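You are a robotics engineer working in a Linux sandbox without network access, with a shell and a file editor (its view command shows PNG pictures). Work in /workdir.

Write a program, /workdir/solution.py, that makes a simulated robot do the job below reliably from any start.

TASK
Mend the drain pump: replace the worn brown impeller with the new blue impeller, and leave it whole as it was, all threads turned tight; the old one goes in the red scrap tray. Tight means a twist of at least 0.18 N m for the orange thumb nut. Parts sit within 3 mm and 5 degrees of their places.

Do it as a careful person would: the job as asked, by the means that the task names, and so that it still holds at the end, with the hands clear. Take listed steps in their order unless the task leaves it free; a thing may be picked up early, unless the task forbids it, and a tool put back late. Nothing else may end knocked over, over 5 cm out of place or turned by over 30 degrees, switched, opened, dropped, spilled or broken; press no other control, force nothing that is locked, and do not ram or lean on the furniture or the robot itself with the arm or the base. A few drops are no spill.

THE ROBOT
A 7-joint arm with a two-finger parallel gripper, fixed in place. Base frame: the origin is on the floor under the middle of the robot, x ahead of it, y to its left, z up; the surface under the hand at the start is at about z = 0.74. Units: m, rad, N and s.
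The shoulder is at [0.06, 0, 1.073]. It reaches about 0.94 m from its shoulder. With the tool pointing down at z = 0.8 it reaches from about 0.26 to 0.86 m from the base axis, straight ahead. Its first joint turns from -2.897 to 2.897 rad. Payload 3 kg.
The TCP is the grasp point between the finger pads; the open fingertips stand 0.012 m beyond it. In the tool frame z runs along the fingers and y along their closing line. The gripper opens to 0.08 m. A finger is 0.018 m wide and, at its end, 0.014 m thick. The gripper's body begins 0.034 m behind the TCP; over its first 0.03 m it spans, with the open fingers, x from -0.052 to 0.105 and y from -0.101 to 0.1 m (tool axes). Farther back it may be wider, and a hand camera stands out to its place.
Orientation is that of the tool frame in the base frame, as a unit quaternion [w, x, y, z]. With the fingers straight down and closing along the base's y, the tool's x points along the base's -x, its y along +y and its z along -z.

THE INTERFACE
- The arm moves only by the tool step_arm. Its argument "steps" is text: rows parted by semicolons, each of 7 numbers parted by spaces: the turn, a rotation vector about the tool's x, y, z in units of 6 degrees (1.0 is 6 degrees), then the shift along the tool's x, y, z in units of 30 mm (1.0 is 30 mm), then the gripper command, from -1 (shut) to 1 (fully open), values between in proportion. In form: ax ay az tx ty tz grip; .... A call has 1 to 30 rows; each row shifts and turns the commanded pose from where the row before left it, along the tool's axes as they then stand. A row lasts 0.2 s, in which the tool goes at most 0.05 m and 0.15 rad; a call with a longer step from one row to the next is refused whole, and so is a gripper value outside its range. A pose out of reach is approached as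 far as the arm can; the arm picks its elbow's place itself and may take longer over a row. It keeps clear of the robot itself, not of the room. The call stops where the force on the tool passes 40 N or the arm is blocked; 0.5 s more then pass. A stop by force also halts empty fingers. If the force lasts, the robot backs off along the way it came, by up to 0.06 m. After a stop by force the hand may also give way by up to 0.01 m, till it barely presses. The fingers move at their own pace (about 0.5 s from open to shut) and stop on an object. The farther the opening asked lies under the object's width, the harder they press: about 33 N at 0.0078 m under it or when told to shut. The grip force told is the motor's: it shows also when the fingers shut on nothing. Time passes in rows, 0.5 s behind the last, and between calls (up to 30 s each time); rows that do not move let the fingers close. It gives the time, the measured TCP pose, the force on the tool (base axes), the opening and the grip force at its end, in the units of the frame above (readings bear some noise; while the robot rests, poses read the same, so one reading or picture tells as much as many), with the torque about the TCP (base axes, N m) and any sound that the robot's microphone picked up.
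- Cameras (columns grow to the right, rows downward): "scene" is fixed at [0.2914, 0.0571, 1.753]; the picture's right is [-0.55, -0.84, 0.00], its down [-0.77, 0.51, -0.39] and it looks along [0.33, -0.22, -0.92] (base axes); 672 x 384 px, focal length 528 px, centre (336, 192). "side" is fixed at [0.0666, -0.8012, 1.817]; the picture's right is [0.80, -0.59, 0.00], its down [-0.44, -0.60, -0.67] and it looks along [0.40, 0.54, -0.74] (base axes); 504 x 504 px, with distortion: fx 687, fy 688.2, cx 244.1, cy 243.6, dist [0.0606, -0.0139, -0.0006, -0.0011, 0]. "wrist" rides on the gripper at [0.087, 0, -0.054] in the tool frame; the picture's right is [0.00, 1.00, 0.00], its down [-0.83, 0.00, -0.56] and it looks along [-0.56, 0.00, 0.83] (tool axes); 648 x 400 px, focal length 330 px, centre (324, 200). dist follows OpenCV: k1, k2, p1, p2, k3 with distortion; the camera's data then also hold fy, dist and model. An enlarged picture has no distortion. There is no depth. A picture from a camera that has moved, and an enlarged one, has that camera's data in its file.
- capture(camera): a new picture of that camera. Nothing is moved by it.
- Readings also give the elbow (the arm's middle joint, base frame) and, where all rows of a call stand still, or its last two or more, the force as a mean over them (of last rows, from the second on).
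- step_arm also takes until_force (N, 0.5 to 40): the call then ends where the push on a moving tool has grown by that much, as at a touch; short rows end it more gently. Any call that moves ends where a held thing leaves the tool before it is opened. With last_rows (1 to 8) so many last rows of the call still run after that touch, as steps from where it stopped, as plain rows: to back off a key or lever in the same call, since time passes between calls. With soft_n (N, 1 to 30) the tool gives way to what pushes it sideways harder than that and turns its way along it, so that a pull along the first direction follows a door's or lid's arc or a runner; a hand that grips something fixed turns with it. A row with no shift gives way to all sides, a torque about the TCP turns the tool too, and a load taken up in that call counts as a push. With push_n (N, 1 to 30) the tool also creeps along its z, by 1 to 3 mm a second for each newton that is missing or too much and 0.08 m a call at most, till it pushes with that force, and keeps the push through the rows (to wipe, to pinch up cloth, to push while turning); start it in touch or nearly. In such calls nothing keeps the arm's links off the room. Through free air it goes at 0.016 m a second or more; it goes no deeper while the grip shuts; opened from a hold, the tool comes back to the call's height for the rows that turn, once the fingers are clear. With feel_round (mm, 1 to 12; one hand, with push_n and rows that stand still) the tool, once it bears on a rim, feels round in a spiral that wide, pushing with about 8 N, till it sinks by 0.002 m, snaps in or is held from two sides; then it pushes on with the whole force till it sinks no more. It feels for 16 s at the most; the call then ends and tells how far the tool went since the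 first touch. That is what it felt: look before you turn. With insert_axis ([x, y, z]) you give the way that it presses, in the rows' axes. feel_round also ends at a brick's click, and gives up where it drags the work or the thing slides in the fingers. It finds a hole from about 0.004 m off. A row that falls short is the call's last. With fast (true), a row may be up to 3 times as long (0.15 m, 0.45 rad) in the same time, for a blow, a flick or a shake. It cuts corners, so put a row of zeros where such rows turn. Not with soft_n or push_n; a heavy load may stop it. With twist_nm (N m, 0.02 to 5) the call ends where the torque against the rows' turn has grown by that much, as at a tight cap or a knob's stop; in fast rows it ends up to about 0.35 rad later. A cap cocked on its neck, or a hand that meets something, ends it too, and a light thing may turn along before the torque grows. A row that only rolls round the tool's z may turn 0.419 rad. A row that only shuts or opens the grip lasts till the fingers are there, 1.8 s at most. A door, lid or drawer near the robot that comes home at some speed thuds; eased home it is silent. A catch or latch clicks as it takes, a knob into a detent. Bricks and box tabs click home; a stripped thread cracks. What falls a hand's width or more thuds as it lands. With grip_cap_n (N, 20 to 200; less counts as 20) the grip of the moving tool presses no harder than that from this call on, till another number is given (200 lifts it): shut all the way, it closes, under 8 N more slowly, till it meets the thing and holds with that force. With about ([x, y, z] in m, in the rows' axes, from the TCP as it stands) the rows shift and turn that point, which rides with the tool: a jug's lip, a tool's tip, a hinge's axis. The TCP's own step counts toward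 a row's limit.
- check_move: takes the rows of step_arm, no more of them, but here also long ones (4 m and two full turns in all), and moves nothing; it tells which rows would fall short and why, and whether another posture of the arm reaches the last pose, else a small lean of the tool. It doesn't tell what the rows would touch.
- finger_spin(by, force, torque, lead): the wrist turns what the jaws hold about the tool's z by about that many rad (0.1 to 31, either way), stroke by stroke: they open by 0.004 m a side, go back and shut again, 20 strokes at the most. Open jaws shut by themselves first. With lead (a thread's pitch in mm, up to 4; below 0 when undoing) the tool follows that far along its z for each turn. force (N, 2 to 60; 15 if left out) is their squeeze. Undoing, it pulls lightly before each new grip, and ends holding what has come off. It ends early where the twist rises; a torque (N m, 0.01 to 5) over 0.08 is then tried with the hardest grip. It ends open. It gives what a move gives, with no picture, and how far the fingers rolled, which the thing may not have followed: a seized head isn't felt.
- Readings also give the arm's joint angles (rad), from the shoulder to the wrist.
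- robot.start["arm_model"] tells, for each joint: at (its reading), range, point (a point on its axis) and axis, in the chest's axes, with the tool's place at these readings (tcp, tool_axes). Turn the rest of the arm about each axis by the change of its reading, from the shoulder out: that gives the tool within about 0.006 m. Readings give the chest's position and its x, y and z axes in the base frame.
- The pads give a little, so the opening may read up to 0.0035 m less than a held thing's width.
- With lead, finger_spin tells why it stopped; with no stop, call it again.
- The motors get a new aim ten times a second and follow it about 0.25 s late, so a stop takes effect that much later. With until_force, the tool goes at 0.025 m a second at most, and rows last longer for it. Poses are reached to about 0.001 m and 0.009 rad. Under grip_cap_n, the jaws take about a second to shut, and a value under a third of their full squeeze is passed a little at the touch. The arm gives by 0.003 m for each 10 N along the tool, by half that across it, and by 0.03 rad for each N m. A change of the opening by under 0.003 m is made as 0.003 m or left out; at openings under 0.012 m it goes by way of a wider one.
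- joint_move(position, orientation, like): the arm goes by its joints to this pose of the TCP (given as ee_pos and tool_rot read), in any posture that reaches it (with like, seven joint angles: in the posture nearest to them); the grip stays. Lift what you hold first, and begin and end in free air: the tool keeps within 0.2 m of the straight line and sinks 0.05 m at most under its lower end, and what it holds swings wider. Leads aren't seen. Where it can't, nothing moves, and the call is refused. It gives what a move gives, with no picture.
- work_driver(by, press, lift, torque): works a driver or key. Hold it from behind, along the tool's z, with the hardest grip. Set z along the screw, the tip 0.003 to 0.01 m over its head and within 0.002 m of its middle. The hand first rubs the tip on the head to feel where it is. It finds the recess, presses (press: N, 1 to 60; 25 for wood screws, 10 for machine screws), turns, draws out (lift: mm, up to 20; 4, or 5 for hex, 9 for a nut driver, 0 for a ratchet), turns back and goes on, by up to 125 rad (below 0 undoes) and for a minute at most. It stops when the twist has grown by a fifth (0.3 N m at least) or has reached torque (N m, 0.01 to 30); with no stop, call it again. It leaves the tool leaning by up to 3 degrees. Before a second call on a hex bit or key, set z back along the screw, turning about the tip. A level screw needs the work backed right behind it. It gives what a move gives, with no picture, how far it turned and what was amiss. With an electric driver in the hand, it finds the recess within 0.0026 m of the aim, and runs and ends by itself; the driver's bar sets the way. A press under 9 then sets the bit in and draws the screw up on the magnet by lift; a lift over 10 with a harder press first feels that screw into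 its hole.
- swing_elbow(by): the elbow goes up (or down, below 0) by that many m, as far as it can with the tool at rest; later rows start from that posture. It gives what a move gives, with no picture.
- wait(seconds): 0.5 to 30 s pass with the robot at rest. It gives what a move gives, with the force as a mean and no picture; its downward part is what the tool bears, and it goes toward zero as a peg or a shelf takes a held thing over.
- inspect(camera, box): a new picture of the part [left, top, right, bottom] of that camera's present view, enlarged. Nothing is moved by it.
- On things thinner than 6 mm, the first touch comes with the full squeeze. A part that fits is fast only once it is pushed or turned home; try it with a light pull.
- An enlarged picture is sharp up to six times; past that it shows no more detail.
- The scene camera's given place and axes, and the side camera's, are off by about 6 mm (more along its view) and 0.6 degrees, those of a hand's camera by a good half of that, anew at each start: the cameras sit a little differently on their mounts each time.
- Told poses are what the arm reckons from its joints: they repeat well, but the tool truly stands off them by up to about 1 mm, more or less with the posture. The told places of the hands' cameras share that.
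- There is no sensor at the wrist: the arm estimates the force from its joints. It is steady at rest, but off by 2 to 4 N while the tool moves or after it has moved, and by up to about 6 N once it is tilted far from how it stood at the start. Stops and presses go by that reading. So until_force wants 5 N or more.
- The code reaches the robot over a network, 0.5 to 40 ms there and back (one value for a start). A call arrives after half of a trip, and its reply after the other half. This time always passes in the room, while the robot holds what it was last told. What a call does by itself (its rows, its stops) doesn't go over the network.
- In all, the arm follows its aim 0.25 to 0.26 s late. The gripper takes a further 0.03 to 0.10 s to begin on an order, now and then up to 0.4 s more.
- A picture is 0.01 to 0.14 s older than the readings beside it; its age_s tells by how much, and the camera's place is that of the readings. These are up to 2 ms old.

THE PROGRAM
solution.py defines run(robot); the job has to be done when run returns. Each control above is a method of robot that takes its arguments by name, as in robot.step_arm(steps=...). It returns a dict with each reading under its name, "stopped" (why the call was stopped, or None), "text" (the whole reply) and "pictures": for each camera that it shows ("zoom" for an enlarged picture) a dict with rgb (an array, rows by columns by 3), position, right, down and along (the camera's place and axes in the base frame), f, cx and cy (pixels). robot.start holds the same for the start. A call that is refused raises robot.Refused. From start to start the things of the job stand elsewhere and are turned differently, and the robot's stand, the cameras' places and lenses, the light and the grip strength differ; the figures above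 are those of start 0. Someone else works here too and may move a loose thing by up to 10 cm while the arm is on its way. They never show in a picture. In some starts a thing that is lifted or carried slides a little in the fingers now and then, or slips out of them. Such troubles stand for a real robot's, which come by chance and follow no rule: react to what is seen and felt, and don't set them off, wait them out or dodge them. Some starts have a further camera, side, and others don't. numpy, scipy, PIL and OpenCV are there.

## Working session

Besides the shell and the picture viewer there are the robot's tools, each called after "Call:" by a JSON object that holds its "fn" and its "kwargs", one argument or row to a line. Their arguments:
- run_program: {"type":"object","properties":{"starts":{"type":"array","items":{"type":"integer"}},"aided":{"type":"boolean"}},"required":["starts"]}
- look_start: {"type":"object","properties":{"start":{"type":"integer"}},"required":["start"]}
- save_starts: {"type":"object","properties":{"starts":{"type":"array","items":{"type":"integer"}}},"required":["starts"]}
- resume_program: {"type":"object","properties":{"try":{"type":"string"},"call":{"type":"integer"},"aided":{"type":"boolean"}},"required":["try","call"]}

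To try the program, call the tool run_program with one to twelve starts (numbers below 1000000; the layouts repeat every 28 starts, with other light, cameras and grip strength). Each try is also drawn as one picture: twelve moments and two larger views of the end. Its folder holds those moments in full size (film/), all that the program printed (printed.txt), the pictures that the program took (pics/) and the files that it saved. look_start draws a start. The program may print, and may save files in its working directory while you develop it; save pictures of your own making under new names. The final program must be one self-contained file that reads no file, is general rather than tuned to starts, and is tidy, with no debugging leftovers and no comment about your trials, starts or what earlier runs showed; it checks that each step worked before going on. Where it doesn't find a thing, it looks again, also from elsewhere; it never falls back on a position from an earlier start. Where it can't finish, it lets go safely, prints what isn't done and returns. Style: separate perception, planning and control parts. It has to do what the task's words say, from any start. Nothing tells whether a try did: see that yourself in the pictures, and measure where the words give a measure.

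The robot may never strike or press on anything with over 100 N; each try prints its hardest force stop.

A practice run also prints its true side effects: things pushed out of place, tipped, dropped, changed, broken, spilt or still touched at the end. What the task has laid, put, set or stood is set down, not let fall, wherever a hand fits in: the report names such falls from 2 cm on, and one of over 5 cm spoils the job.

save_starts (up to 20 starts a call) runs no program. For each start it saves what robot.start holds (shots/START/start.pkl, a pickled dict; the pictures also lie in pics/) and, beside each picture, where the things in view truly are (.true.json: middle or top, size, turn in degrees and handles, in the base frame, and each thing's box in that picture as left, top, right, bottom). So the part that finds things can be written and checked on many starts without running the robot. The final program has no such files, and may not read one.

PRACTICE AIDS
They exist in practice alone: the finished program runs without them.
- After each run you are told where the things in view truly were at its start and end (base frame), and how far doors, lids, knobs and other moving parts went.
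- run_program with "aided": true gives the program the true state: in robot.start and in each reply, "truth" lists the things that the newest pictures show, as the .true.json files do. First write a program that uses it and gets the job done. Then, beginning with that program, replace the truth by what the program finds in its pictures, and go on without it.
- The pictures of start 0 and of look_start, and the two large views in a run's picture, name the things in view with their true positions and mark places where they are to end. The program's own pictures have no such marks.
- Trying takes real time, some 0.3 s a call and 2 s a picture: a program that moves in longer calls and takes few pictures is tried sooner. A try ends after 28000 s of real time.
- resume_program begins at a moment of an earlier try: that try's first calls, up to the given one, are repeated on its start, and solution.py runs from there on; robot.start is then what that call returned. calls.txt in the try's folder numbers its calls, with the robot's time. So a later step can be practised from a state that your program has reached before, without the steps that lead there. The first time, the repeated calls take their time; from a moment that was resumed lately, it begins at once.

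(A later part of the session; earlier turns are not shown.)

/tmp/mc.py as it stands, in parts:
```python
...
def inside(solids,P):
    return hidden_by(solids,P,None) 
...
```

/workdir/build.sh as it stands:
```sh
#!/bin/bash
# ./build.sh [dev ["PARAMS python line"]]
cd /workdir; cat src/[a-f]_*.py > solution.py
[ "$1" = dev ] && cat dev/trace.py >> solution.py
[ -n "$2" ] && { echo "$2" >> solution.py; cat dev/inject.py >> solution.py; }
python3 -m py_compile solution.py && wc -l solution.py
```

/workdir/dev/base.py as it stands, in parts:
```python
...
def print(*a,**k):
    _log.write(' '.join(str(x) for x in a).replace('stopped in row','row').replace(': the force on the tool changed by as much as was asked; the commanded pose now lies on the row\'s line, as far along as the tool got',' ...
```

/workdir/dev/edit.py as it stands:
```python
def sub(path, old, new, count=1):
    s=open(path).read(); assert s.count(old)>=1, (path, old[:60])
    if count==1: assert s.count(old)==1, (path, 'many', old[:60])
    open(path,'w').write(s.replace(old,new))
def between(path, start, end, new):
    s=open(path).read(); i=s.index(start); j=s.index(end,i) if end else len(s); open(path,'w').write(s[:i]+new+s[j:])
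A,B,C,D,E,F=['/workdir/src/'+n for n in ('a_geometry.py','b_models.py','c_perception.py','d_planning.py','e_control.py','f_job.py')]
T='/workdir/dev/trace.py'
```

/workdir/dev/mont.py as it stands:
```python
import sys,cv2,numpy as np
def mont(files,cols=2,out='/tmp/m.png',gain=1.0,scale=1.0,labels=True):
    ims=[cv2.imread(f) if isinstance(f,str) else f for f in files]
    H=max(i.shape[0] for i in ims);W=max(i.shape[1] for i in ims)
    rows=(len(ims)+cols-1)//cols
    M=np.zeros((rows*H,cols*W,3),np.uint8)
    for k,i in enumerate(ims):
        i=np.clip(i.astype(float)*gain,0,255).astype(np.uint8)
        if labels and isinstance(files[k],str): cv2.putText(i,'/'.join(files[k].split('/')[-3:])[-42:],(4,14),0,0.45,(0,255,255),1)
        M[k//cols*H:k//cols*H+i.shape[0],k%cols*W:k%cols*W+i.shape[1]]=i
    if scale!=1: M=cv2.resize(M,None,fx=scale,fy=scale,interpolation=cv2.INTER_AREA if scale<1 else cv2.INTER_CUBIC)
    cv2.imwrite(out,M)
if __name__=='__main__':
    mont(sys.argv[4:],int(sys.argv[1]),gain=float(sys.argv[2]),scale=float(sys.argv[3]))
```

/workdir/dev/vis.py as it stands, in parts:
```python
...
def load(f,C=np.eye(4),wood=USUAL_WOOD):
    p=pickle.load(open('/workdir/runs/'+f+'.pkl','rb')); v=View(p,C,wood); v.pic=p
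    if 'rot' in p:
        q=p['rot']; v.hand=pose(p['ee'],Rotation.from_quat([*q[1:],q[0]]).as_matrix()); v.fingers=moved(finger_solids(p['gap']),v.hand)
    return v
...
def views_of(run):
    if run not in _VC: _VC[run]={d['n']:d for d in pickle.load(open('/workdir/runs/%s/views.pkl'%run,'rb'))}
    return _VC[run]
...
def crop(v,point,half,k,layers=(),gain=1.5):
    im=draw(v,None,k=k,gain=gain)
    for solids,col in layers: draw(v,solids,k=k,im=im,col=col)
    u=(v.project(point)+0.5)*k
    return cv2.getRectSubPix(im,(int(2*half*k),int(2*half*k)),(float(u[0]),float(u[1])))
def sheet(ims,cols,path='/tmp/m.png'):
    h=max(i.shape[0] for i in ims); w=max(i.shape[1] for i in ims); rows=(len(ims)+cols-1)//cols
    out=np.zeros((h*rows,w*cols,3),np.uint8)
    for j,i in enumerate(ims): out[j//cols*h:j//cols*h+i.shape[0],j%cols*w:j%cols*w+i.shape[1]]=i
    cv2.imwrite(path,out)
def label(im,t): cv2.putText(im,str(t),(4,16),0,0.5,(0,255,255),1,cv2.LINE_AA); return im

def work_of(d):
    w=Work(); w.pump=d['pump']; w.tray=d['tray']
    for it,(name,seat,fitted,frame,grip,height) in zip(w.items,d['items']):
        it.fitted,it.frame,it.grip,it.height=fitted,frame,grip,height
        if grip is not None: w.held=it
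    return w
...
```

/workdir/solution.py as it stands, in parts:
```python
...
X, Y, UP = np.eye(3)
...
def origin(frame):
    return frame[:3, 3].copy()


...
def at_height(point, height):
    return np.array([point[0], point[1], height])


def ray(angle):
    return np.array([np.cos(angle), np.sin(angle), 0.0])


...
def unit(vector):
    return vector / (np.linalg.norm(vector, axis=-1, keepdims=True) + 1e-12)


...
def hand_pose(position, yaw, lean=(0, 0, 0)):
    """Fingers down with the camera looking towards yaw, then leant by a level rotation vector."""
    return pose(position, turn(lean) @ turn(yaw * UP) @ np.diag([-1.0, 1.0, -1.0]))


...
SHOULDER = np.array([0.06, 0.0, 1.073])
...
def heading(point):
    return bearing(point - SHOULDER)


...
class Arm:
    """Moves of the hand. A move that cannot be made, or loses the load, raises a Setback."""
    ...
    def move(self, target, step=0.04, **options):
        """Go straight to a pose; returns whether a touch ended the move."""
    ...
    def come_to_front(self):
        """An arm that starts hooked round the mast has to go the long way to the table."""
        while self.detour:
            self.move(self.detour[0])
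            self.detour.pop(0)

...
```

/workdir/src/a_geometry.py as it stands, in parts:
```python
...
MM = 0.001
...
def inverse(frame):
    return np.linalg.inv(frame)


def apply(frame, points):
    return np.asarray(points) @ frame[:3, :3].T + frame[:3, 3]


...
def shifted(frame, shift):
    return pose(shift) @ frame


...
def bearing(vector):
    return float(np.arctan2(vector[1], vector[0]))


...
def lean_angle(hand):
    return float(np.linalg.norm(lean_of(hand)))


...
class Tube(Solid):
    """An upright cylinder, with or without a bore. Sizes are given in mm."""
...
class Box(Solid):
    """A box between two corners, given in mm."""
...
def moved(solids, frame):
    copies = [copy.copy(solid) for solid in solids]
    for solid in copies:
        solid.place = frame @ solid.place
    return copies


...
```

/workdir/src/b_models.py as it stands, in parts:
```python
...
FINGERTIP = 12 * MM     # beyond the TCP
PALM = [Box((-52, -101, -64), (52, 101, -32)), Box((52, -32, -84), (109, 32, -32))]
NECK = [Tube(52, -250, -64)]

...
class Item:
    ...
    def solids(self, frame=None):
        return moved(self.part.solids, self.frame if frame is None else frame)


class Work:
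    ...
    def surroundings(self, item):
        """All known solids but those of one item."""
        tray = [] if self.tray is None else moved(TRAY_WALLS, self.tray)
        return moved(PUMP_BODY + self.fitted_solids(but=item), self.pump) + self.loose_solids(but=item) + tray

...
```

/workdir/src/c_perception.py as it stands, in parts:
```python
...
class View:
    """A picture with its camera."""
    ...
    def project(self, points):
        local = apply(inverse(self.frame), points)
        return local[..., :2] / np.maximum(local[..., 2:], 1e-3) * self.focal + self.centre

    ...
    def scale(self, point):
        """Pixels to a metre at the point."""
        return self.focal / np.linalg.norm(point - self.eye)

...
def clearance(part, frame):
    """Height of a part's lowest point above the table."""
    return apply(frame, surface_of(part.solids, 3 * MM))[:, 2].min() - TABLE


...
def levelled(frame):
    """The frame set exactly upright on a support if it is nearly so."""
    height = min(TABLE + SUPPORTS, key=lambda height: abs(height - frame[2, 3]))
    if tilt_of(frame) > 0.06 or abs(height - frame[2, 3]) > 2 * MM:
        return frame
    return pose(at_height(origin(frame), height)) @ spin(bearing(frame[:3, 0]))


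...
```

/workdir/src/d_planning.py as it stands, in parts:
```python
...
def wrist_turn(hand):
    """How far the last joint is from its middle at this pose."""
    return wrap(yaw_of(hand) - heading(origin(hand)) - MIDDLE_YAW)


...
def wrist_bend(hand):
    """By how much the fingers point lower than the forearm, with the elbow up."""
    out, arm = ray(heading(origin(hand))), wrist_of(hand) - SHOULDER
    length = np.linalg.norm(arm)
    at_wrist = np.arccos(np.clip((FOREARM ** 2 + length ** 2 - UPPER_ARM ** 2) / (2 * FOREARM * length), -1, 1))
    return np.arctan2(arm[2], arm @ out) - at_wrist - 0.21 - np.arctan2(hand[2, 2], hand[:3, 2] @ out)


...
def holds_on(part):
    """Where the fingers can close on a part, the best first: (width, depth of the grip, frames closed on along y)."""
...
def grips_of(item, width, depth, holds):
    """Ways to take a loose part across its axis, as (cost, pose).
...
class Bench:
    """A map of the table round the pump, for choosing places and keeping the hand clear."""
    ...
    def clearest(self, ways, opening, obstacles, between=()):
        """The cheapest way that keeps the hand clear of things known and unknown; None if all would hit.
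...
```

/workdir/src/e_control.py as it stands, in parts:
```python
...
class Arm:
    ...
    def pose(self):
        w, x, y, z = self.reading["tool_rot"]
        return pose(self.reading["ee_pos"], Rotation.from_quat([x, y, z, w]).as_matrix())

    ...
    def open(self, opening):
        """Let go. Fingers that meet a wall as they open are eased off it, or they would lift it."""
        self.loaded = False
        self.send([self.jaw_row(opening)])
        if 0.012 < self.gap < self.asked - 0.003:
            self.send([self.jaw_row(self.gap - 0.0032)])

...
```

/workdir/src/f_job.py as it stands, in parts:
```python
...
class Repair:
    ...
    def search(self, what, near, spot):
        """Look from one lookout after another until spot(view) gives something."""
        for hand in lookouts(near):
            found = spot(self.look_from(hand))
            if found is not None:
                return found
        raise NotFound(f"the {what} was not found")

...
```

```bash
cd /workdir && for s in 61 63 64 67; do echo == $s; grep -m1 -B14 'slipped out' runs/032_start$s/log.txt | grep -E 'arm|LOAD|>' | cut -c1-200 | sed 's/q7.*el [-0-9.]*//' ; done; echo; grep -H 'slipped out' runs/0{17,26,32}*/log.txt | cut -c1-120
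```

```text
== 61
 512.8 c296     arm 3  [0.6539, -0.3434, 0.8323] F [0.1, 0.5, -0.8] Mz 0.06 gap 0.0695 0.1  
 513.9 c297     arm 3  [0.6529, -0.3432, 0.8329] F [0.8, 0.8, -1.1] Mz 0.11 gap 0.0695 0.1  
 515.0 c298     arm 3  [0.6538, -0.3434, 0.8319] F [0.4, 0.4, -0.8] Mz 0.04 gap 0.0695 0.2  
 515.0 c298 > lift seal ring
 515.9 c299     arm 1 {'grip_cap_n': 200} [0.6538, -0.3434, 0.8319] F [0.3, -0.2, -0.4] Mz 0.13 gap 0.0571 33.8  
 517.5 c300     arm 5 {'until_force': 7} [0.6541, -0.3435, 0.8397] F [1.0, 0.0, -1.5] Mz 0.09 gap 0.0571 34.2  
 518.2 c301     arm 1  [0.6534, -0.3432, 0.8592] F [-0.2, -0.3, -1.9] Mz 0.1 gap 0.0448 11.2  
 519.1 c302     arm 2  [0.6534, -0.3432, 0.9155] F [0.2, -0.7, -2.8] Mz 0.07 gap 0.0449 11.0  
 519.1 c302 > set_down seal ring
 519.1 c303    LOAD seal ring True [ 0.25 -0.06  0.18] tilt [ 0.  -0.1] []
 521.0 c304     arm 5  [0.6343, -0.1702, 0.9147] F [0.8, -0.9, -1.1] Mz 0.11 gap 0.0423 0.2  STOP stopped in row 5: the held thing left the tool; the commanded pose is  heard: thud
 522.0 c305     arm wait {'seconds': 0.5} [0.6343, -0.1705, 0.9147] F [0.7, -1.1, -1.0] Mz 0.1 gap 0.0423 0.1  
== 63
 613.9 c382     arm 1 {'until_force': 8} [0.0122, 0.6256, 0.7882] F [1.8, 0.8, 2.3] Mz 0.02 gap 0.0733 0.1  
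 615.9 c383     arm 7 {'until_force': 8} [0.0118, 0.6264, 0.7602] F [0.9, 0.8, 0.3] Mz 0.01 gap 0.0733 0.1  
 615.9 c384 > lift seal ring
 617.8 c385     arm 1 {'grip_cap_n': 200} [0.0119, 0.6264, 0.7603] F [1.2, 1.0, 0.3] Mz 0.07 gap 0.0449 10.7  
 619.4 c386     arm 5 {'until_force': 7} [0.0116, 0.6265, 0.7681] F [1.6, 0.2, -0.8] Mz 0.06 gap 0.0449 10.6  
 620.1 c387     arm 1  [0.0126, 0.6263, 0.7877] F [2.0, 1.5, 0.3] Mz 0.03 gap 0.0449 10.0  
 621.6 c388     arm 5  [0.0135, 0.6263, 0.9163] F [1.7, 0.8, 0.3] Mz 0.01 gap 0.0449 10.7  
 621.6 c389    LOAD seal ring True [-0.11  0.07 -0.04] tilt [-0.1  0. ] []
 623.6 c390     arm 8  [0.142, 0.6068, 0.9145] F [0.1, 0.6, 1.3] Mz 0.06 gap 0.0417 0.1  STOP stopped in row 6: the held thing left the tool; the commanded pose is  heard: thud
 624.6 c391     arm wait {'seconds': 0.5} [0.1419, 0.6068, 0.9145] F [0.1, 0.5, 1.2] Mz 0.06 gap 0.0417 0.1  
== 64
 657.9 c403     arm 3  [0.0488, 0.7488, 0.7608] F [-1.3, 0.5, 1.1] Mz 0.04 gap 0.0738 0.0  
 659.0 c404     arm 3  [0.0492, 0.748, 0.7604] F [-1.4, 0.2, 1.0] Mz 0.06 gap 0.0738 0.1  
 660.1 c405     arm 3  [0.0487, 0.7486, 0.7608] F [-1.0, 0.4, 1.0] Mz 0.0 gap 0.0738 0.0  
 661.3 c406     arm 3  [0.0492, 0.7476, 0.7595] F [-1.0, 0.0, -0.3] Mz 0.02 gap 0.0738 0.1  
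 661.3 c406 > lift seal ring
 662.8 c407     arm 1 {'grip_cap_n': 200} [0.0492, 0.7476, 0.7595] F [-1.2, -0.4, -0.5] Mz 0.02 gap 0.044 10.8  
 664.4 c408     arm 5 {'until_force': 7} [0.0491, 0.7479, 0.7678] F [-0.5, 0.1, -0.1] Mz -0.13 gap 0.0442 10.6  
 665.1 c409     arm 1  [0.0489, 0.7473, 0.7872] F [-0.8, 0.0, -1.2] Mz -0.03 gap 0.044 10.4  
 666.6 c410     arm 5  [0.0494, 0.7475, 0.9153] F [-0.2, 0.5, -0.1] Mz -0.05 gap 0.0442 10.7  
 666.6 c411    LOAD seal ring True [-0.45 -0.64 -0.68] tilt [ 0.4 -0.1] []
 668.1 c412     arm 5  [0.1934, 0.7116, 0.9149] F [-0.8, 0.2, 0.5] Mz -0.06 gap 0.0416 0.0  STOP stopped in row 5: the held thing left the tool; the commanded pose is  heard: thud
 669.1 c413     arm wait {'seconds': 0.5} [0.1934, 0.7116, 0.9149] F [-0.6, 0.1, 0.1] Mz -0.03 gap 0.0416 0.0  
== 67
 498.3 c289     arm 2  [0.515, -0.1313, 0.8608] F [-0.1, 0.6, 1.6] Mz -0.02 gap 0.0706 0.0  
 499.0 c290     arm 1 {'until_force': 8} [0.5147, -0.1323, 0.8608] F [-0.8, 0.0, 1.0] Mz 0.0 gap 0.0706 0.1  
 501.1 c291     arm 8 {'until_force': 8} [0.5148, -0.1328, 0.8317] F [-0.9, 0.6, 0.1] Mz 0.0 gap 0.0706 0.0  
 502.4 c293     arm 3  [0.5148, -0.1315, 0.8318] F [-0.6, 0.3, 0.1] Mz -0.01 gap 0.0706 0.0  
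 503.5 c294     arm 3  [0.5156, -0.1326, 0.8323] F [-0.4, -0.3, 0.0] Mz 0.12 gap 0.0706 0.0  
 504.6 c295     arm 3  [0.5147, -0.1315, 0.8325] F [-0.8, 0.0, 0.7] Mz 0.01 gap 0.0706 0.1  
 505.8 c296     arm 3  [0.5161, -0.1326, 0.8326] F [-0.1, -1.0, 0.7] Mz -0.17 gap 0.0706 0.2  
 505.8 c296 > lift seal ring
 506.7 c297     arm 1 {'grip_cap_n': 200} [0.5162, -0.1326, 0.8327] F [-0.1, -0.5, 0.8] Mz -0.17 gap 0.0566 41.9  
 508.2 c298     arm 5 {'until_force': 7} [0.516, -0.1325, 0.8407] F [-1.3, -0.7, -1.4] Mz -0.1 gap 0.0566 41.9  
 509.6 c299     arm 1  [0.5162, -0.1323, 0.8613] F [-0.7, 0.4, 0.3] Mz -0.08 gap 0.0422 0.0  STOP stopped in row 1: the held thing left the tool; the commanded pose is 
 510.6 c300     arm wait {'seconds': 0.5} [0.5162, -0.1323, 0.8613] F [-1.0, 0.4, 0.1] Mz -0.08 gap 0.0422 0.1  

runs/017_start13/log.txt: 559.0 c326 !! SETBACK in lift the load slipped out of the fingers [([0.281, 0.587, 0.819], -13
runs/017_start13/log.txt: 702.4 c450 !! SETBACK in insert the load slipped out of the fingers [([0.185, 0.434, 0.757], -
runs/017_start14/log.txt: 713.7 c476 !! SETBACK in hold_straight the load slipped out of the fingers [([0.093, 0.568, 0.
runs/017_start2/log.txt: 567.5 c324 !! SETBACK in lift the load slipped out of the fingers [([0.616, 0.017, 0.819], -108
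runs/017_start6/log.txt: 575.8 c330 !! SETBACK in lift the load slipped out of the fingers [([0.509, -0.223, 0.819], -87
runs/017_start8/log.txt: 566.8 c327 !! SETBACK in lift the load slipped out of the fingers [([0.229, 0.705, 0.819], 41.0
runs/026_start48/log.txt: 714.5 c457 !! SETBACK in hold_straight the load slipped out of the fingers [([0.358, -0.22, 0.
runs/026_start55/log.txt: 711.7 c431 !! SETBACK in insert the load slipped out of the fingers [([0.092, 0.665, 0.754], -
runs/026_start55/log.txt: 949.1 c586 !! SETBACK in set_down the load slipped out of the fingers [([0.228, 0.483, 0.747],
runs/026_start55/log.txt: 999.1 c619 !! SETBACK in lift the load slipped out of the fingers [([0.228, 0.486, 0.747], -16
runs/032_start61/log.txt: 522.0 c305 !! SETBACK in set_down the load slipped out of the fingers []
runs/032_start63/log.txt: 624.6 c391 !! SETBACK in insert the load slipped out of the fingers []
runs/032_start64/log.txt: 669.1 c413 !! SETBACK in insert the load slipped out of the fingers []
runs/032_start66/log.txt: 997.8 c619 !! SETBACK in insert the load slipped out of the fingers []
runs/032_start67/log.txt: 510.6 c300 !! SETBACK in lift the load slipped out of the fingers []
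```

```bash
cd /workdir && python3 - <<'E'
import glob,re,numpy as np
from collections import Counter
cnt=Counter()
for f in sorted(glob.glob('runs/0[123][267]_*/log.txt')):
    run=f.split('/')[1]
    if run[:3] not in('017','026','032'): continue
    L=open(f).read().split('\n'); cur=None
    for k,l in enumerate(L):
        m=re.search(r'> lift (.*)',l)
        if m: cur=m.group(1); cnt[cur]+=1; prev=np.zeros(5)
        m=re.search(r'LOAD (.*) (True|False) \[(.*?)\] tilt \[(.*?)\]',l)
        if m:
            v=np.array([float(x) for x in (m.group(3)+' '+m.group(4)).split()])
            if np.abs(v[:3]-prev[:3]).max()>1.6 or np.abs(v[3:]-prev[3:]).max()>3 or m.group(2)=='False': print(run,l[:110])
            prev=v
        if 'slipped out' in l:
            j=k
            while 'left the tool' not in L[j] and j>k-4: j-=1
            print(run,'SLIP',cur,re.sub(r'F \[.*?\]|q7.*el [-0-9.]*','',L[j])[:150])
print(cnt)
E
```

```text
017_start0  641.8 c394    LOAD new impeller True [ 5.09 -0.31 -2.87] tilt [-0.2 -0.2] [([0.632, 0.213, 0.901], 21.0, 0)]
017_start1  627.2 c392    LOAD new impeller True [ 0.01 -0.17 -1.74] tilt [-0.  -0.1] [([-0.021, 0.642, 0.902], 28.0, 0)]
017_start1  630.8 c395    LOAD new impeller True [ 1.75 -0.17 -4.38] tilt [-0.6  0. ] [([0.348, 0.602, 0.901], -11.0, 0)]
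017_start13 SLIP seal ring  557.9 c325     arm 3  [0.2814, 0.5878, 0.8596]  Mz -0.21 gap 0.0475 0.0  STOP stopped in row 3: the held thing left the tool; the commanded pose is 
017_start13  672.3 c421    LOAD new impeller True [ 2.06  0.24 -3.71] tilt [-0.3  0.6] [([-0.02, 0.61, 0.901], -160.0, 1)]
017_start13 SLIP new impeller  701.4 c449     arm 6  [0.2118, 0.476, 0.9154]  Mz 0.11 gap 0.0 33.1  STOP stopped in row 3: the held thing left the tool; the commanded pose is  hear
017_start14 SLIP thumb nut  712.7 c475     arm 5  [0.0941, 0.5661, 0.859]  Mz -0.26 gap 0.0 29.6  STOP stopped in row 3: the held thing left the tool; the commanded pose is 
017_start18  652.2 c401    LOAD new impeller True [ 2.09 -0.07 -3.77] tilt [-0.1 -0.4] [([0.637, 0.16, 0.902], 77.0, 1)]
017_start2 SLIP seal ring  566.5 c323     arm 3  [0.6173, 0.0163, 0.8597]  Mz 0.04 gap 0.0473 0.0  STOP stopped in row 3: the held thing left the tool; the commanded pose is 
017_start21  625.4 c385    LOAD new impeller True [ 2.34  0.43 -3.77] tilt [-0.5  0.2] [([0.615, -0.181, 0.901], 7.0, 1)]
017_start23  625.3 c379    LOAD new impeller True [ 3.36  0.43 -4.3 ] tilt [0.7 0.1] [([0.635, 0.095, 0.902], -50.0, 0)]
017_start6 SLIP seal ring  574.8 c329     arm 3  [0.5102, -0.2244, 0.8603]  Mz 0.06 gap 0.0468 0.0  STOP stopped in row 3: the held thing left the tool; the commanded pose is 
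017_start6  722.7 c458    LOAD seal ring True [ 1.21 -0.01  3.75] tilt [-1.1 -0.3] [([0.509, -0.222, 0.896], -101.0, 0)]
017_start8 SLIP seal ring  565.8 c326     arm 2  [0.2281, 0.7045, 0.8603]  Mz -0.15 gap 0.0473 0.1  STOP stopped in row 2: the held thing left the tool; the commanded pose is 
017_start8  906.9 c588    LOAD new impeller True [-0.8   0.34  6.52] tilt [-0.2  0.2] [([0.401, 0.61, 1.056], 48.0, 0)]
026_start36  719.3 c460    LOAD seal ring True [ 3.73 -0.23  2.47] tilt [ 1.9 -0.4] [([0.23, 0.704, 0.898], 145.0, 4)]
026_start48 SLIP cover  713.5 c456     arm 5  [0.346, -0.2169, 0.9106]  Mz 0.16 gap 0.0 29.6  STOP stopped in row 5: the held thing left the tool; the commanded pose is 
026_start55  221.7 c118    LOAD thumb nut True [-0.69  0.37  3.71] tilt [-0.3 -0.1] 
026_start55 SLIP seal ring  710.7 c430     arm 7  [0.0999, 0.6601, 0.9148]  Mz -0.02 gap 0.0406 0.0  STOP stopped in row 4: the held thing left the tool; the commanded pose is  
026_start55  909.4 c552    LOAD seal ring True [5.49 0.34 9.44] tilt [33.3 -0.1] [([0.097, 0.666, 0.908], -89.0, 164)]
026_start55  917.9 c557    LOAD seal ring True [10.48  0.02 12.46] tilt [34.3 -0.2] [([0.01, 0.611, 0.967], 125.0, 171)]
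026_start55 SLIP seal ring  948.1 c585     arm 9  [0.2226, 0.4243, 0.9742]  Mz 0.27 gap 0.0408 0.0  STOP stopped in row 6: the held thing left the tool; the commanded pose is  h
026_start55 SLIP seal ring  998.1 c618     arm 5 {'until_force': 7} [0.2306, 0.4759, 0.7682]  Mz 0.08 gap 0.0418 0.1  STOP stopped in row 5: the held thing left the tool; the co
026_start55 1051.0 c655    LOAD seal ring True [ 2.25  0.82 22.08] tilt [18.3  0.3] [([0.228, 0.488, 0.905], -169.0, 180)]
032_start61 SLIP seal ring  521.0 c304     arm 5  [0.6343, -0.1702, 0.9147]  Mz 0.11 gap 0.0423 0.2  STOP stopped in row 5: the held thing left the tool; the commanded pose is  
032_start62  518.5 c307    LOAD seal ring True [ 0.22 -0.    1.67] tilt [-0.1 -0. ] []
032_start63 SLIP seal ring  623.6 c390     arm 8  [0.142, 0.6068, 0.9145]  Mz 0.06 gap 0.0417 0.1  STOP stopped in row 6: the held thing left the tool; the commanded pose is  he
032_start63  679.3 c425    LOAD seal ring True [ 4.2  -0.04  1.36] tilt [24.1 -0.3] []
032_start64 SLIP seal ring  668.1 c412     arm 5  [0.1934, 0.7116, 0.9149]  Mz -0.06 gap 0.0416 0.0  STOP stopped in row 5: the held thing left the tool; the commanded pose is  
032_start64  862.0 c512    LOAD seal ring True [-0.92 -0.1   3.98] tilt [-6.8  0.1] []
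032_start66 SLIP thumb nut  996.8 c618     arm 5  [0.133, 0.5155, 0.9152]  Mz -0.1 gap 0.0 22.3  STOP stopped in row 5: the held thing left the tool; the commanded pose is  hear
032_start67 SLIP seal ring  509.6 c299     arm 1  [0.5162, -0.1323, 0.8613]  Mz -0.08 gap 0.0422 0.0  STOP stopped in row 1: the held thing left the tool; the commanded pose is 
Counter({'thumb nut': 205, 'seal ring': 83, 'cover': 69, 'new impeller': 44, 'worn impeller': 35})
```

```bash
cd /workdir && cat > /tmp/a.py <<'E'
exec(open('/workdir/dev/vis.py').read())
ims=[]
for n in range(28):
    s=pickle.load(open(f'shots/{n}/start.pkl','rb'))
    q=s['tool_rot']; H=pose(s['ee_pos'],Rotation.from_quat([*q[1:],q[0]]).as_matrix())
    for cam in ('side','scene'):
        if cam not in s['pictures']: continue
        v=View(s['pictures'][cam]); c=apply(H,(0,0,-0.05)); u=v.project(c)
        e=apply(inverse(H),v.eye); el=np.degrees(np.arctan2(-e[2],np.hypot(*e[:2])))
        if v.inside(u,30) and el<52:
            k=2200/v.scale(c); half=190/k
            sol=[Box(b.low/MM,b.high/MM,'top bottom') for b in PALM]
            im=crop(v,c,half,k,[(moved(sol,H),(0,255,0))],gain=1.2); ims.append(label(im,f'{n} {cam} el{el:.0f} az{np.degrees(bearing(e)):.0f}'))
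print(len(ims)); sheet(ims[:15],5)
E
python3 /tmp/a.py
```

```text
25
```

View /tmp/m.png

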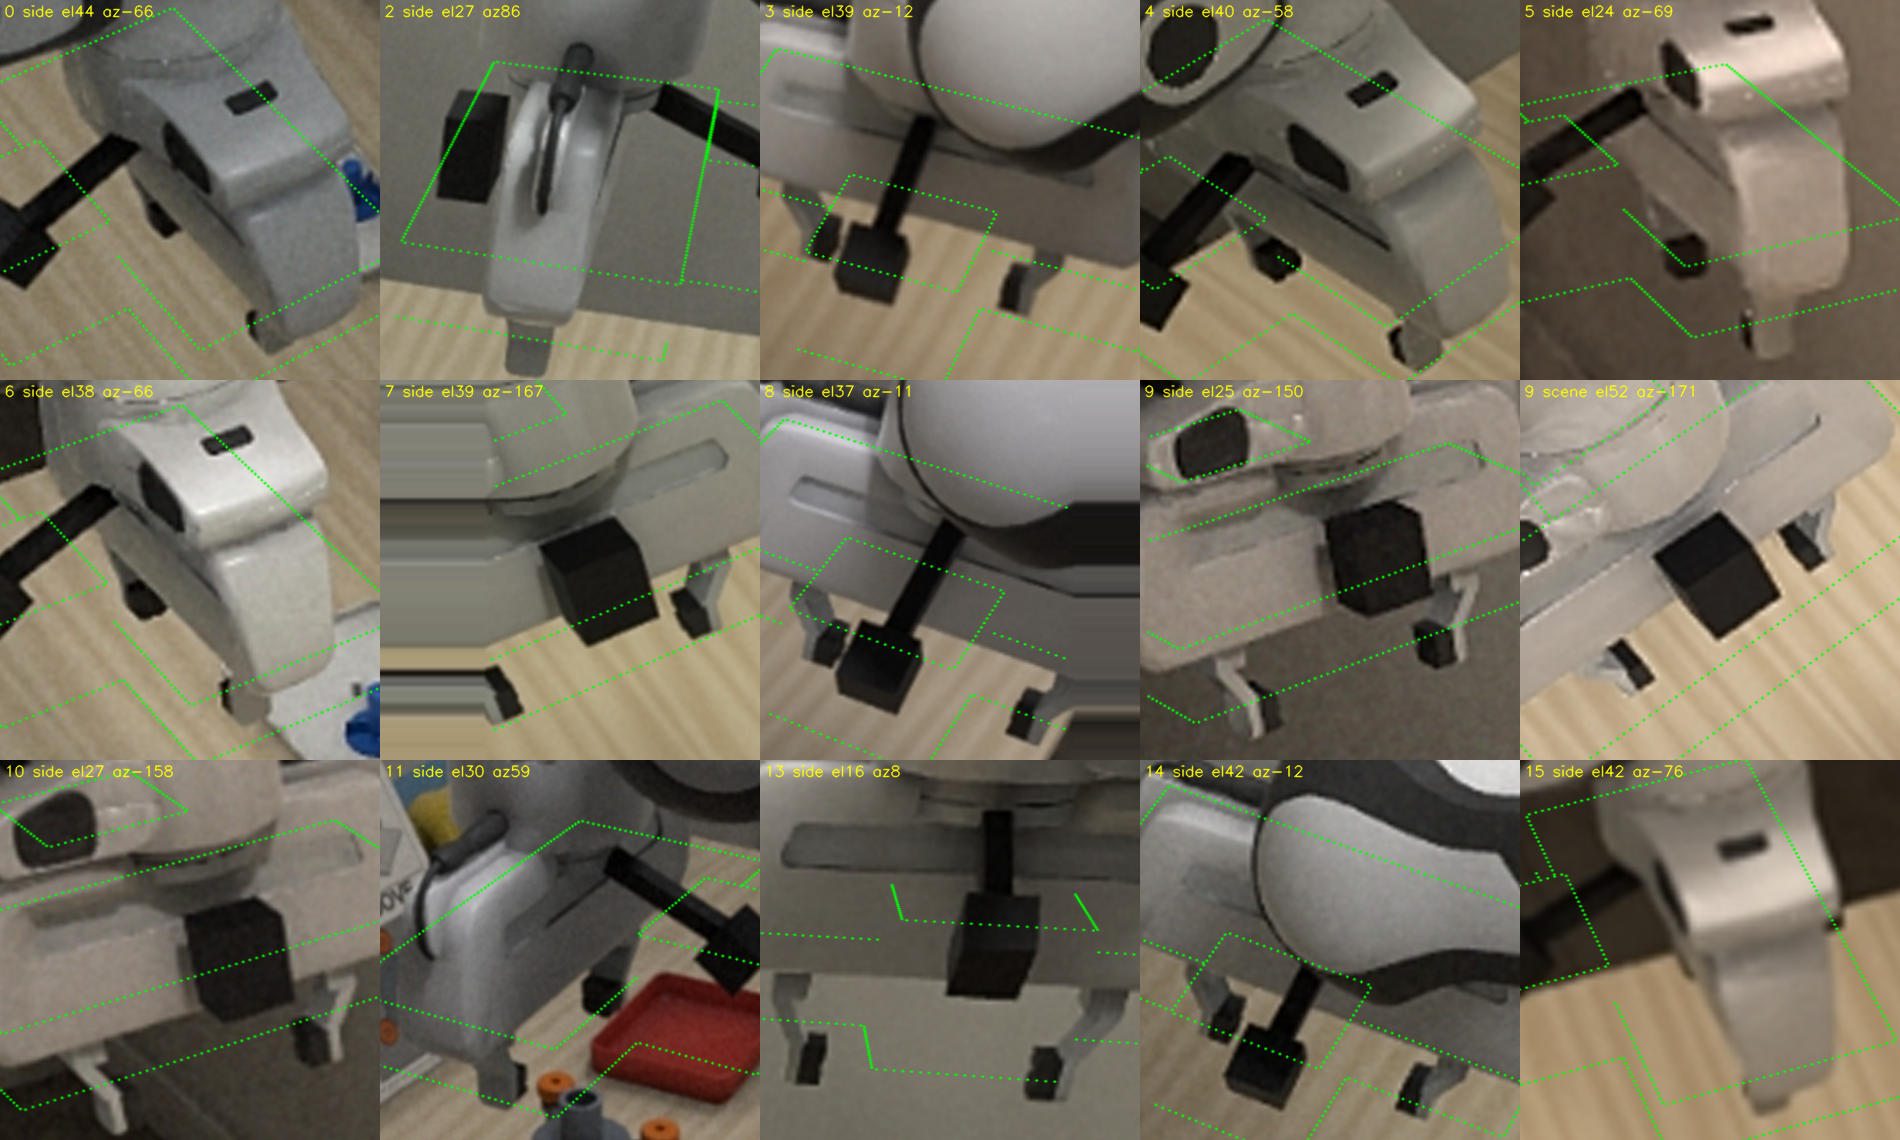

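```bash
cd /workdir && cat src/[a-f]_*.py > solution.py && cat >> solution.py <<'E'


def run(robot):
    import pickle
    arm = Arm(robot); arm.come_to_front()
    cam = View(robot.start["pictures"]["side"])
    p = origin(arm.pose); p[2] = 1.1
    p = at_height(SHOULDER + 0.5 * ray(heading(p)), 1.1)
    to = unit(cam.eye - p); az = bearing(to); el = np.arcsin(to[2]); print(np.degrees([az, el, heading(p)]))
    lean = -el * np.cross(UP, ray(az))
    out = []
    for k in range(4):
        hand = hand_pose(p, az + k * np.pi / 2, lean)
        try: arm.move(hand)
        except Setback as e: print(e)
        u = cam.project(apply(arm.pose, (0, 0, -0.07))); h = 0.15 * cam.scale(p)
        box = [int(v) for v in np.clip(np.r_[u - h, u + h], 0, 503)]
        pic = robot.inspect(camera="side", box=box)["pictures"]["zoom"]
        out.append((pic, arm.pose, arm.gap))
    pickle.dump(out, open("hand.pkl", "wb"))
E
python3 -m py_compile solution.py
```

```text
(no output)
```

Call:
{"fn": "run_program", "kwargs": {
  "starts": [13],
  "aided": true
}}

```text
start 13: the program ran to its end; ended at 22 s after 9 calls; force stops 0; side effects: none; picture: runs/033_start13/film.png
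truly, at the start (base frame, m): pump body middle [0.281, 0.587, 0.79], turned -13.0 degrees; blue impeller middle [-0.02, 0.61, 0.761], turned -160.0 degrees; seal ring middle [0.281, 0.587, 0.819], turned -13.0 degrees; pump cover middle [0.284, 0.6, 0.846], turned -13.0 degrees; orange thumb nut middle [0.293, 0.637, 0.84], turned -13.0 degrees; orange thumb nut middle [0.231, 0.572, 0.84], turned -13.0 degrees; orange thumb nut middle [0.319, 0.551, 0.84], turned -13.0 degrees; worn brown impeller middle [0.281, 0.587, 0.815], turned -13.0 degrees; scrap top [0.539, 0.652, 0.744], turned 34.0 degrees
truly, at the end (base frame, m): pump body middle [0.281, 0.587, 0.79], turned -13.0 degrees; blue impeller middle [-0.02, 0.61, 0.761], turned -160.0 degrees; seal ring middle [0.281, 0.587, 0.819], turned -13.0 degrees; pump cover middle [0.284, 0.6, 0.846], turned -13.0 degrees; orange thumb nut middle [0.293, 0.637, 0.84], turned -13.0 degrees; orange thumb nut middle [0.231, 0.572, 0.84], turned -13.0 degrees; orange thumb nut middle [0.319, 0.551, 0.84], turned -13.0 degrees; worn brown impeller middle [0.281, 0.587, 0.815], turned -13.0 degrees; scrap top [0.539, 0.652, 0.744], turned 34.0 degrees
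[175.26313033  15.04869805  37.07237397]
```

```bash
cd /workdir && ./build.sh && cat > /tmp/a.py <<'E'
exec(open('/workdir/dev/vis.py').read())
out=pickle.load(open('runs/033_start13/hand.pkl','rb')); ims=[]
for pic,H,gap in out:
    v=View(pic); e=apply(inverse(H),v.eye); print(v.size,e,gap)
    # rectify onto the tool plane that faces the camera, 3 px per mm
    ax=0 if abs(e[1])>abs(e[0]) else 1
    a=np.arange(-130,130,1/3.6); z=np.arange(-170,30,1/3.6); A,Z=np.meshgrid(a,z); P=np.zeros(A.shape+(3,)); P[...,ax]=A/1000; P[...,2]=Z/1000
    u=v.project(apply(H,P)).astype(np.float32)
    im=cv2.remap(np.clip(v.rgb[:,:,::-1]*1.7,0,255).astype(np.uint8),u,None,cv2.INTER_CUBIC)
    for t in range(-120,130,20):
        x=int((t+130)*3.6); im[::6,x]=(0,255,0); cv2.putText(im,str(t),(x-12,im.shape[0]-5),0,0.45,(0,255,255),1)
    for t in range(-160,30,20):
        y=int((t+170)*3.6); im[y,::6]=(0,255,0); cv2.putText(im,str(t),(2,y-2),0,0.45,(0,255,255),1)
    ims.append(label(im,'   '+'xy'[ax]+str(np.round(e,2))))
sheet(ims,2)
E
python3 /tmp/a.py
```

```text
2036 solution.py
[504 504] [-0.95 -0.   -0.  ] 0.0799
[504 504] [-0.   -0.95  0.  ] 0.0799
[504 504] [ 0.95  0.01 -0.  ] 0.0799
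[504 504] [0.   0.95 0.  ] 0.0799
```

View /tmp/m.png

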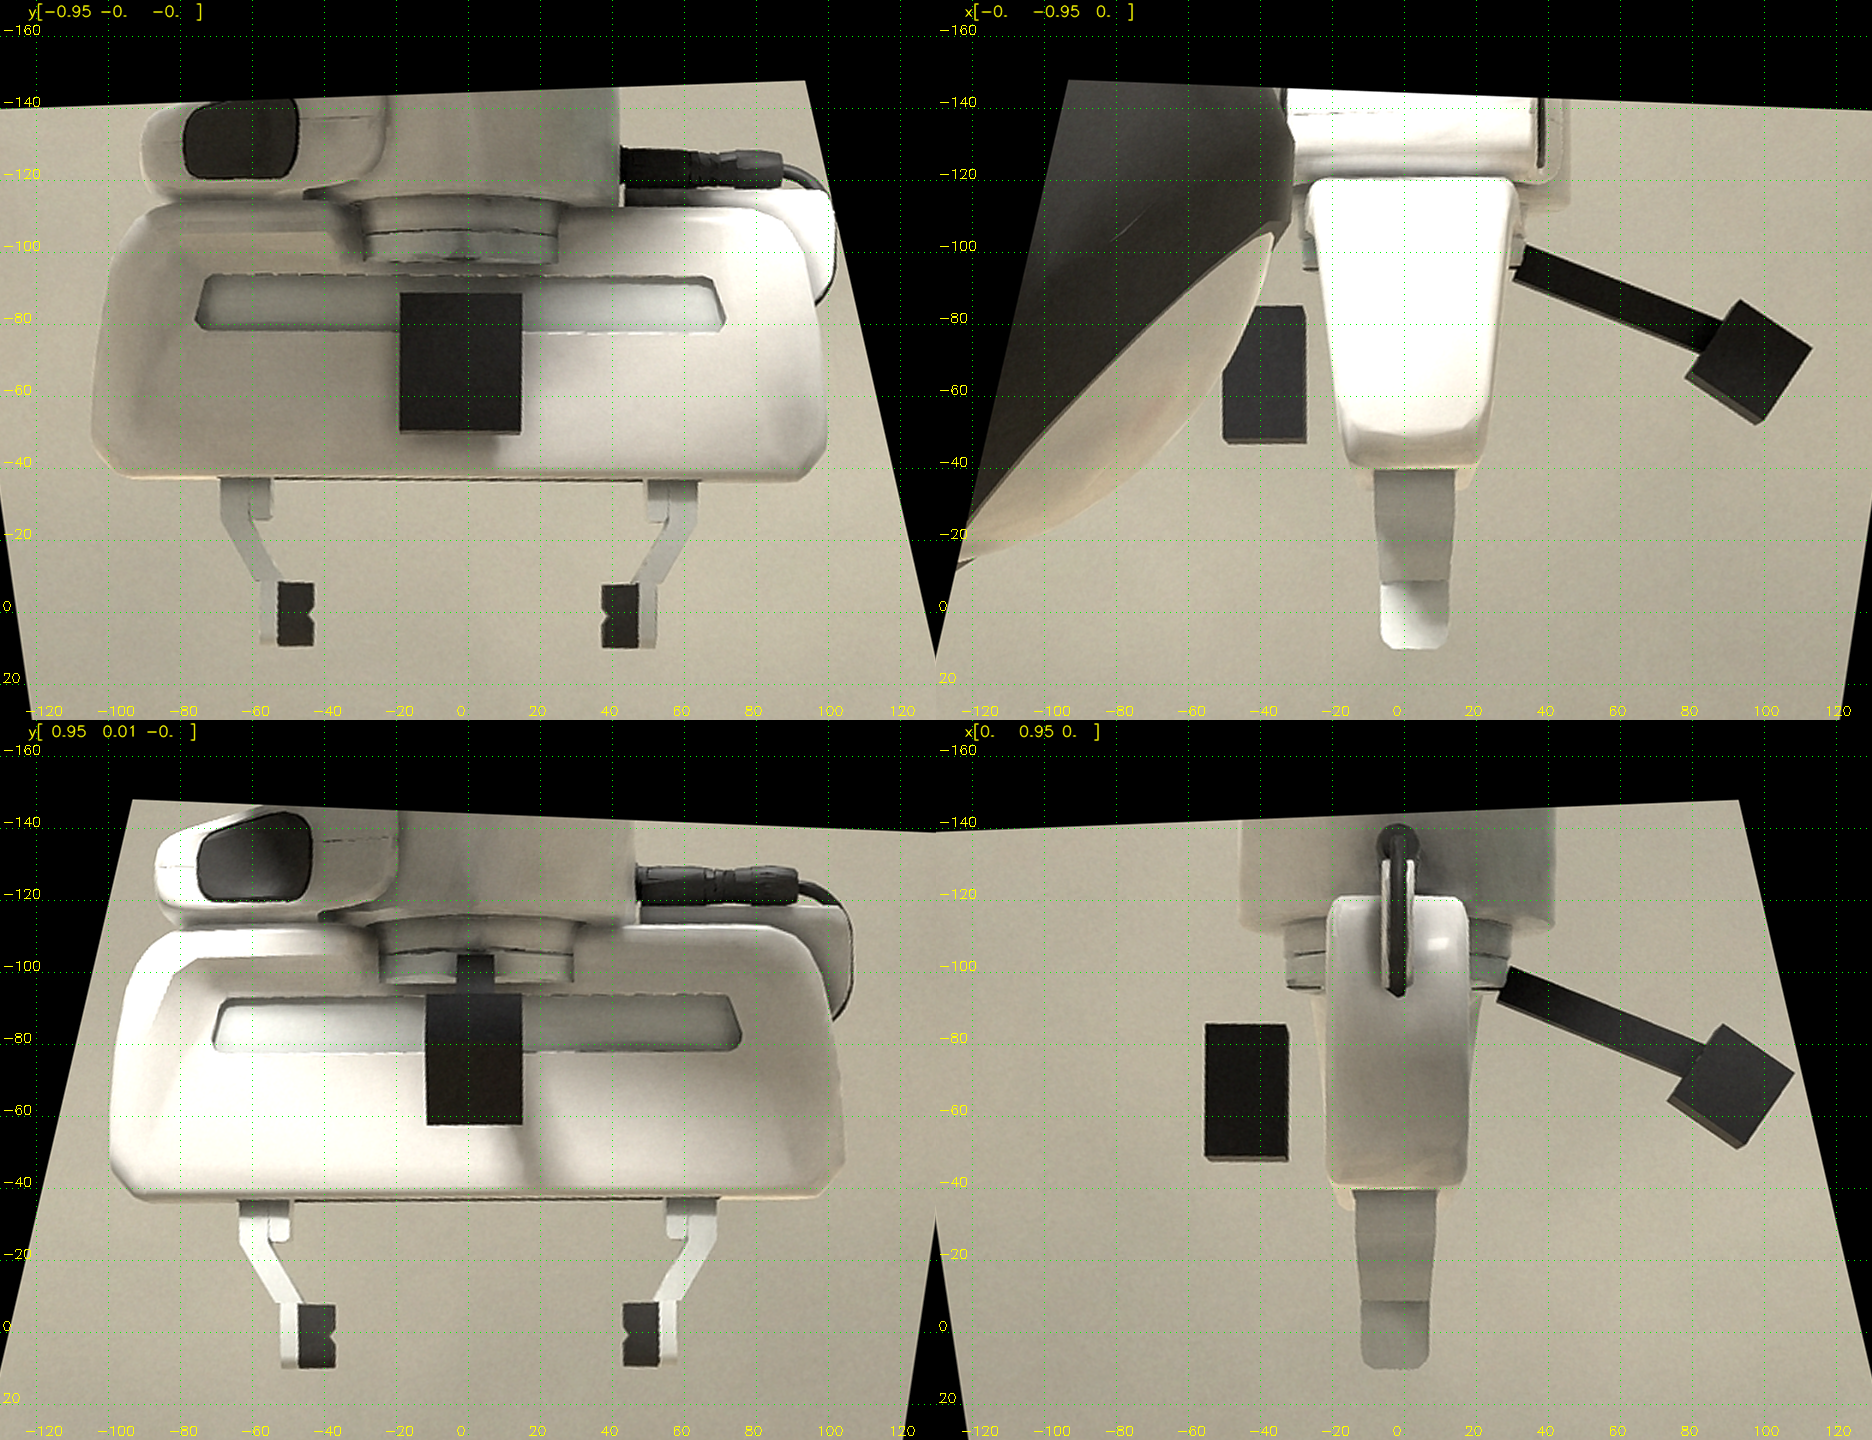

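```bash
cd /workdir && cat > /tmp/a.py <<'E'
exec(open('/workdir/dev/vis.py').read())
M=[]
for n in range(28):
    s=pickle.load(open(f'shots/{n}/start.pkl','rb'))
    q=s['tool_rot']; H=pose(s['ee_pos'],Rotation.from_quat([*q[1:],q[0]]).as_matrix())
    v=View(s['pictures']['wrist']); m=inverse(H)@v.told; M.append(np.r_[origin(m)*1000,m[:3,2]*100,v.focal])
M=np.array(M); print(M.min(0),M.max(0))
E
python3 /tmp/a.py
python3 - <<'E'
exec(open('/workdir/dev/edit.py').read())
sub(B,'''PALM = [Box((-52, -101, -64), (52, 101, -32)), Box((52, -32, -84), (109, 32, -32))]
NECK = [Tube(52, -250, -64)]''','''PALM = [Box((-21, -103, -50), (21, 103, -33)), Box((-26, -103, -72), (26, 103, -50)),
        Box((-31, -105, -145), (31, 105, -72)),
        Box((-53, -17, -84), (-26, 17, -43)),                       # box at the hand's back
        Box((31, -7, -100), (76, 7, -68)), Box((73, -14, -85), (111, 14, -46))]     # camera on its stalk
NECK = [Tube(52, -250, -108)]''')
E
time python3 /tmp/mc.py
```

```text
[ 84.98  -1.2  -54.34 -56.38  -0.12  82.59 329.9 ] [ 88.1    1.2  -53.6  -56.11   0.17  82.77 329.9 ]
thumb nut geom 0.825 now 0.6921875 any wrist 0.7567708333333333
44:0/0.0 50:14/0.6 51:0/0.0 54:0/0.0 57:0/0.0 60:0/0.0 62:55/0.8 65:60/0.9 67:6/0.5 67:18/0.8 69:31/0.8 71:20/0.7 72:0/0.0 73:0/0.0 76:52/0.9 77:37/0.8 80:13/0.7 82:6/0.5 82:10/0.6 83:6/0.5 85:103/0.9 88:142/0.9 88:25/0.8 94:35/0.9 103:63/0.9 104:110/0.9 104:99/0.9 104:83/0.9 106:204/0.9 106:230/1.0 109:293/1.0 109:173/1.0 109:126/0.9 110:185/1.0 110:208/1.0 111:253/1.0 111:275/1.0 111:212/1.0 112:197/0.9 114:219/0.9
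seal ring geom 1.0 now 0.9203125 any wrist 0.9479166666666667
56:31/0.7 67:105/0.9 68:102/0.9 69:101/0.9 69:20/0.8 70:21/0.6 71:125/0.9 73:133/0.9 75:142/0.9 76:146/0.9 76:128/1.0 76:37/0.7 76:35/0.7 78:70/0.8 78:162/0.9 79:64/0.9 80:88/0.9 82:86/0.9 84:112/1.0 85:94/0.9 89:91/0.9 91:107/0.9 92:192/0.9 93:123/0.9 98:157/0.9 99:233/1.0 99:128/0.9 102:205/1.0 104:170/0.9 104:176/1.0 106:159/1.0 108:237/1.0 109:260/1.0 110:194/1.0 110:179/1.0 111:255/1.0 112:216/1.0 113:114/0.9 113:199/1.0 114:270/1.0
new impeller geom 0.95 now 0.9390625 any wrist 0.940625
50:0/0.0 56:49/1.0 56:0/0.0 61:191/1.0 62:189/1.0 63:183/1.0 68:208/1.0 71:258/1.0 72:63/0.9 72:168/1.0 73:277/1.0 77:285/1.0 79:327/1.0 79:302/1.0 80:247/1.0 81:344/1.0 82:199/1.0 84:305/1.0 85:364/1.0 86:370/1.0 86:326/1.0 87:324/1.0 88:294/1.0 91:400/1.0 93:311/1.0 95:332/1.0 99:334/1.0 101:332/1.0 102:461/1.0 104:488/1.0 105:462/1.0 106:491/1.0 107:427/1.0 107:368/1.0 108:432/1.0 109:444/1.0 110:517/1.0 111:394/1.0 112:454/1.0 114:470/1.0
real	2m31.830s
user	2m30.617s
sys	0m0.082s
```

```bash
cd /workdir && cat > /tmp/a.py <<'E'
exec(open('/workdir/dev/vis.py').read())
out=pickle.load(open('/tmp/drops.pkl','rb'))
for run,c,name,frame in out:
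    d=views_of(run)[c]; w=work_of(d)
    it=[i for i in w.items if i.name==name and not i.fitted and i.frame is None]
    if not it: print(run,c,'?'); continue
    it=it[0]; gap=clearance(it.part,frame); it.frame=levelled(shifted(frame,-gap*UP) if gap<3*MM else frame)
    b=Bench(origin(w.pump)); b.bare[:]=True; t=time.time(); res=None
    for width,depth,holds in holds_on(it.part):
        ways=grips_of(it,width,depth,holds)
        for opening in (width+0.016,width+0.008):
            h=b.clearest(ways,opening,w.surroundings(it),it.solids())
            if h is not None and res is None: res=(round(opening,3),'lean %.0f'%np.degrees(lean_angle(h)),'bend %.2f wrist %.1f'%(wrist_bend(h),wrist_turn(h)),'cost %.0f'%next(c for c,x in ways if x is h))
    print(run,c,name,np.round(apply(inverse(w.pump),origin(it.frame))*1000),res,'%.1fs'%(time.time()-t))
E
python3 /tmp/a.py
```

```text
017_start1 430 new impeller [-136.   46.    0.] (0.03, 'lean 0', 'bend 0.78 wrist -0.4', 'cost 0') 1.7s
017_start13 341 seal ring [ 0.  1. 72.] (0.074, 'lean 1', 'bend 0.65 wrist -0.6', 'cost 0') 0.4s
017_start2 339 seal ring [ 0. -0. 71.] (0.074, 'lean 1', 'bend 0.52 wrist -0.1', 'cost 0') 0.4s
017_start6 345 seal ring [-0.  1. 70.] (0.074, 'lean 1', 'bend 0.43 wrist -0.3', 'cost 0') 0.4s
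017_start8 342 seal ring [ 0. -0. 72.] (0.074, 'lean 0', 'bend 0.86 wrist -0.9', 'cost 0') 0.4s
020_start10 210 thumb nut [ 70. -28.  10.] None 1.5s
020_start11 209 thumb nut [ 46. -25. 128.] (0.041, 'lean 56', 'bend 0.21 wrist 0.9', 'cost 896') 0.3s
020_start11 391 cover [-44. -97.   5.] (0.044, 'lean 8', 'bend -0.07 wrist -1.9', 'cost 6') 0.8s
020_start11 455 seal ring [104. -11.   2.] (0.074, 'lean 28', 'bend -0.27 wrist 0.2', 'cost 161') 0.8s
020_start15 130 thumb nut [  8.  10. 126.] (0.041, 'lean 2', 'bend 0.61 wrist -0.5', 'cost 1') 0.4s
020_start17 402 worn impeller [ 79. -97.  21.] (0.06, 'lean 8', 'bend 0.25 wrist 1.1', 'cost 986') 1.4s
020_start20 500 seal ring [ 11. 113.   0.] (0.074, 'lean 0', 'bend 0.42 wrist -1.0', 'cost 0') 0.4s
020_start22 283 thumb nut [ 36. -82.   0.] (0.041, 'lean 18', 'bend -0.12 wrist -0.7', 'cost 144') 1.0s
020_start5 356 seal ring [-1.  0. 72.] (0.074, 'lean 2', 'bend 0.75 wrist -0.8', 'cost 1') 0.4s
020_start5 449 new impeller [-47.  31.   8.] (0.03, 'lean 6', 'bend 0.56 wrist -1.9', 'cost 115') 2.5s
020_start7 212 thumb nut [ 26. -78.   0.] (0.041, 'lean 18', 'bend -0.14 wrist -0.7', 'cost 179') 1.2s
020_start7 478 new impeller [-134.  -35.    0.] (0.03, 'lean 0', 'bend 0.52 wrist -0.1', 'cost 0') 1.9s
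020_start8 408 new impeller [-58.  86.   4.] (0.03, 'lean 12', 'bend 1.12 wrist 0.2', 'cost 8') 1.6s
024_start12 27 cover [ -15. -132.   38.] (0.037, 'lean 24', 'bend 0.67 wrist 2.0', 'cost 1250') 3.3s
025_start17 27 worn impeller [ 79. -97.  21.] (0.06, 'lean 8', 'bend 0.27 wrist 1.1', 'cost 986') 1.5s
026_start36 439 seal ring [-106.   91.   -0.] (0.074, 'lean 0', 'bend 0.73 wrist -2.0', 'cost 0') 0.4s
026_start55 445 seal ring [-87. -12.   6.] (0.074, 'lean 15', 'bend 0.37 wrist 0.7', 'cost 10') 0.4s
032_start61 319 seal ring [-116.   57.   -0.] (0.074, 'lean 0', 'bend 0.52 wrist -1.7', 'cost 0') 0.4s
032_start63 405 seal ring [-85. -12.   8.] (0.074, 'lean 19', 'bend 0.60 wrist 0.8', 'cost 13') 0.4s
032_start64 427 seal ring [-48.  67.   9.] (0.074, 'lean 15', 'bend 1.19 wrist 0.3', 'cost 121') 0.5s
032_start66 633 thumb nut [ 51. -60.   8.] (0.041, 'lean 24', 'bend -0.27 wrist 1.8', 'cost 229') 1.2s
032_start67 315 seal ring [ 0. -0. 72.] (0.074, 'lean 1', 'bend 0.43 wrist -0.2', 'cost 1') 0.4s
```

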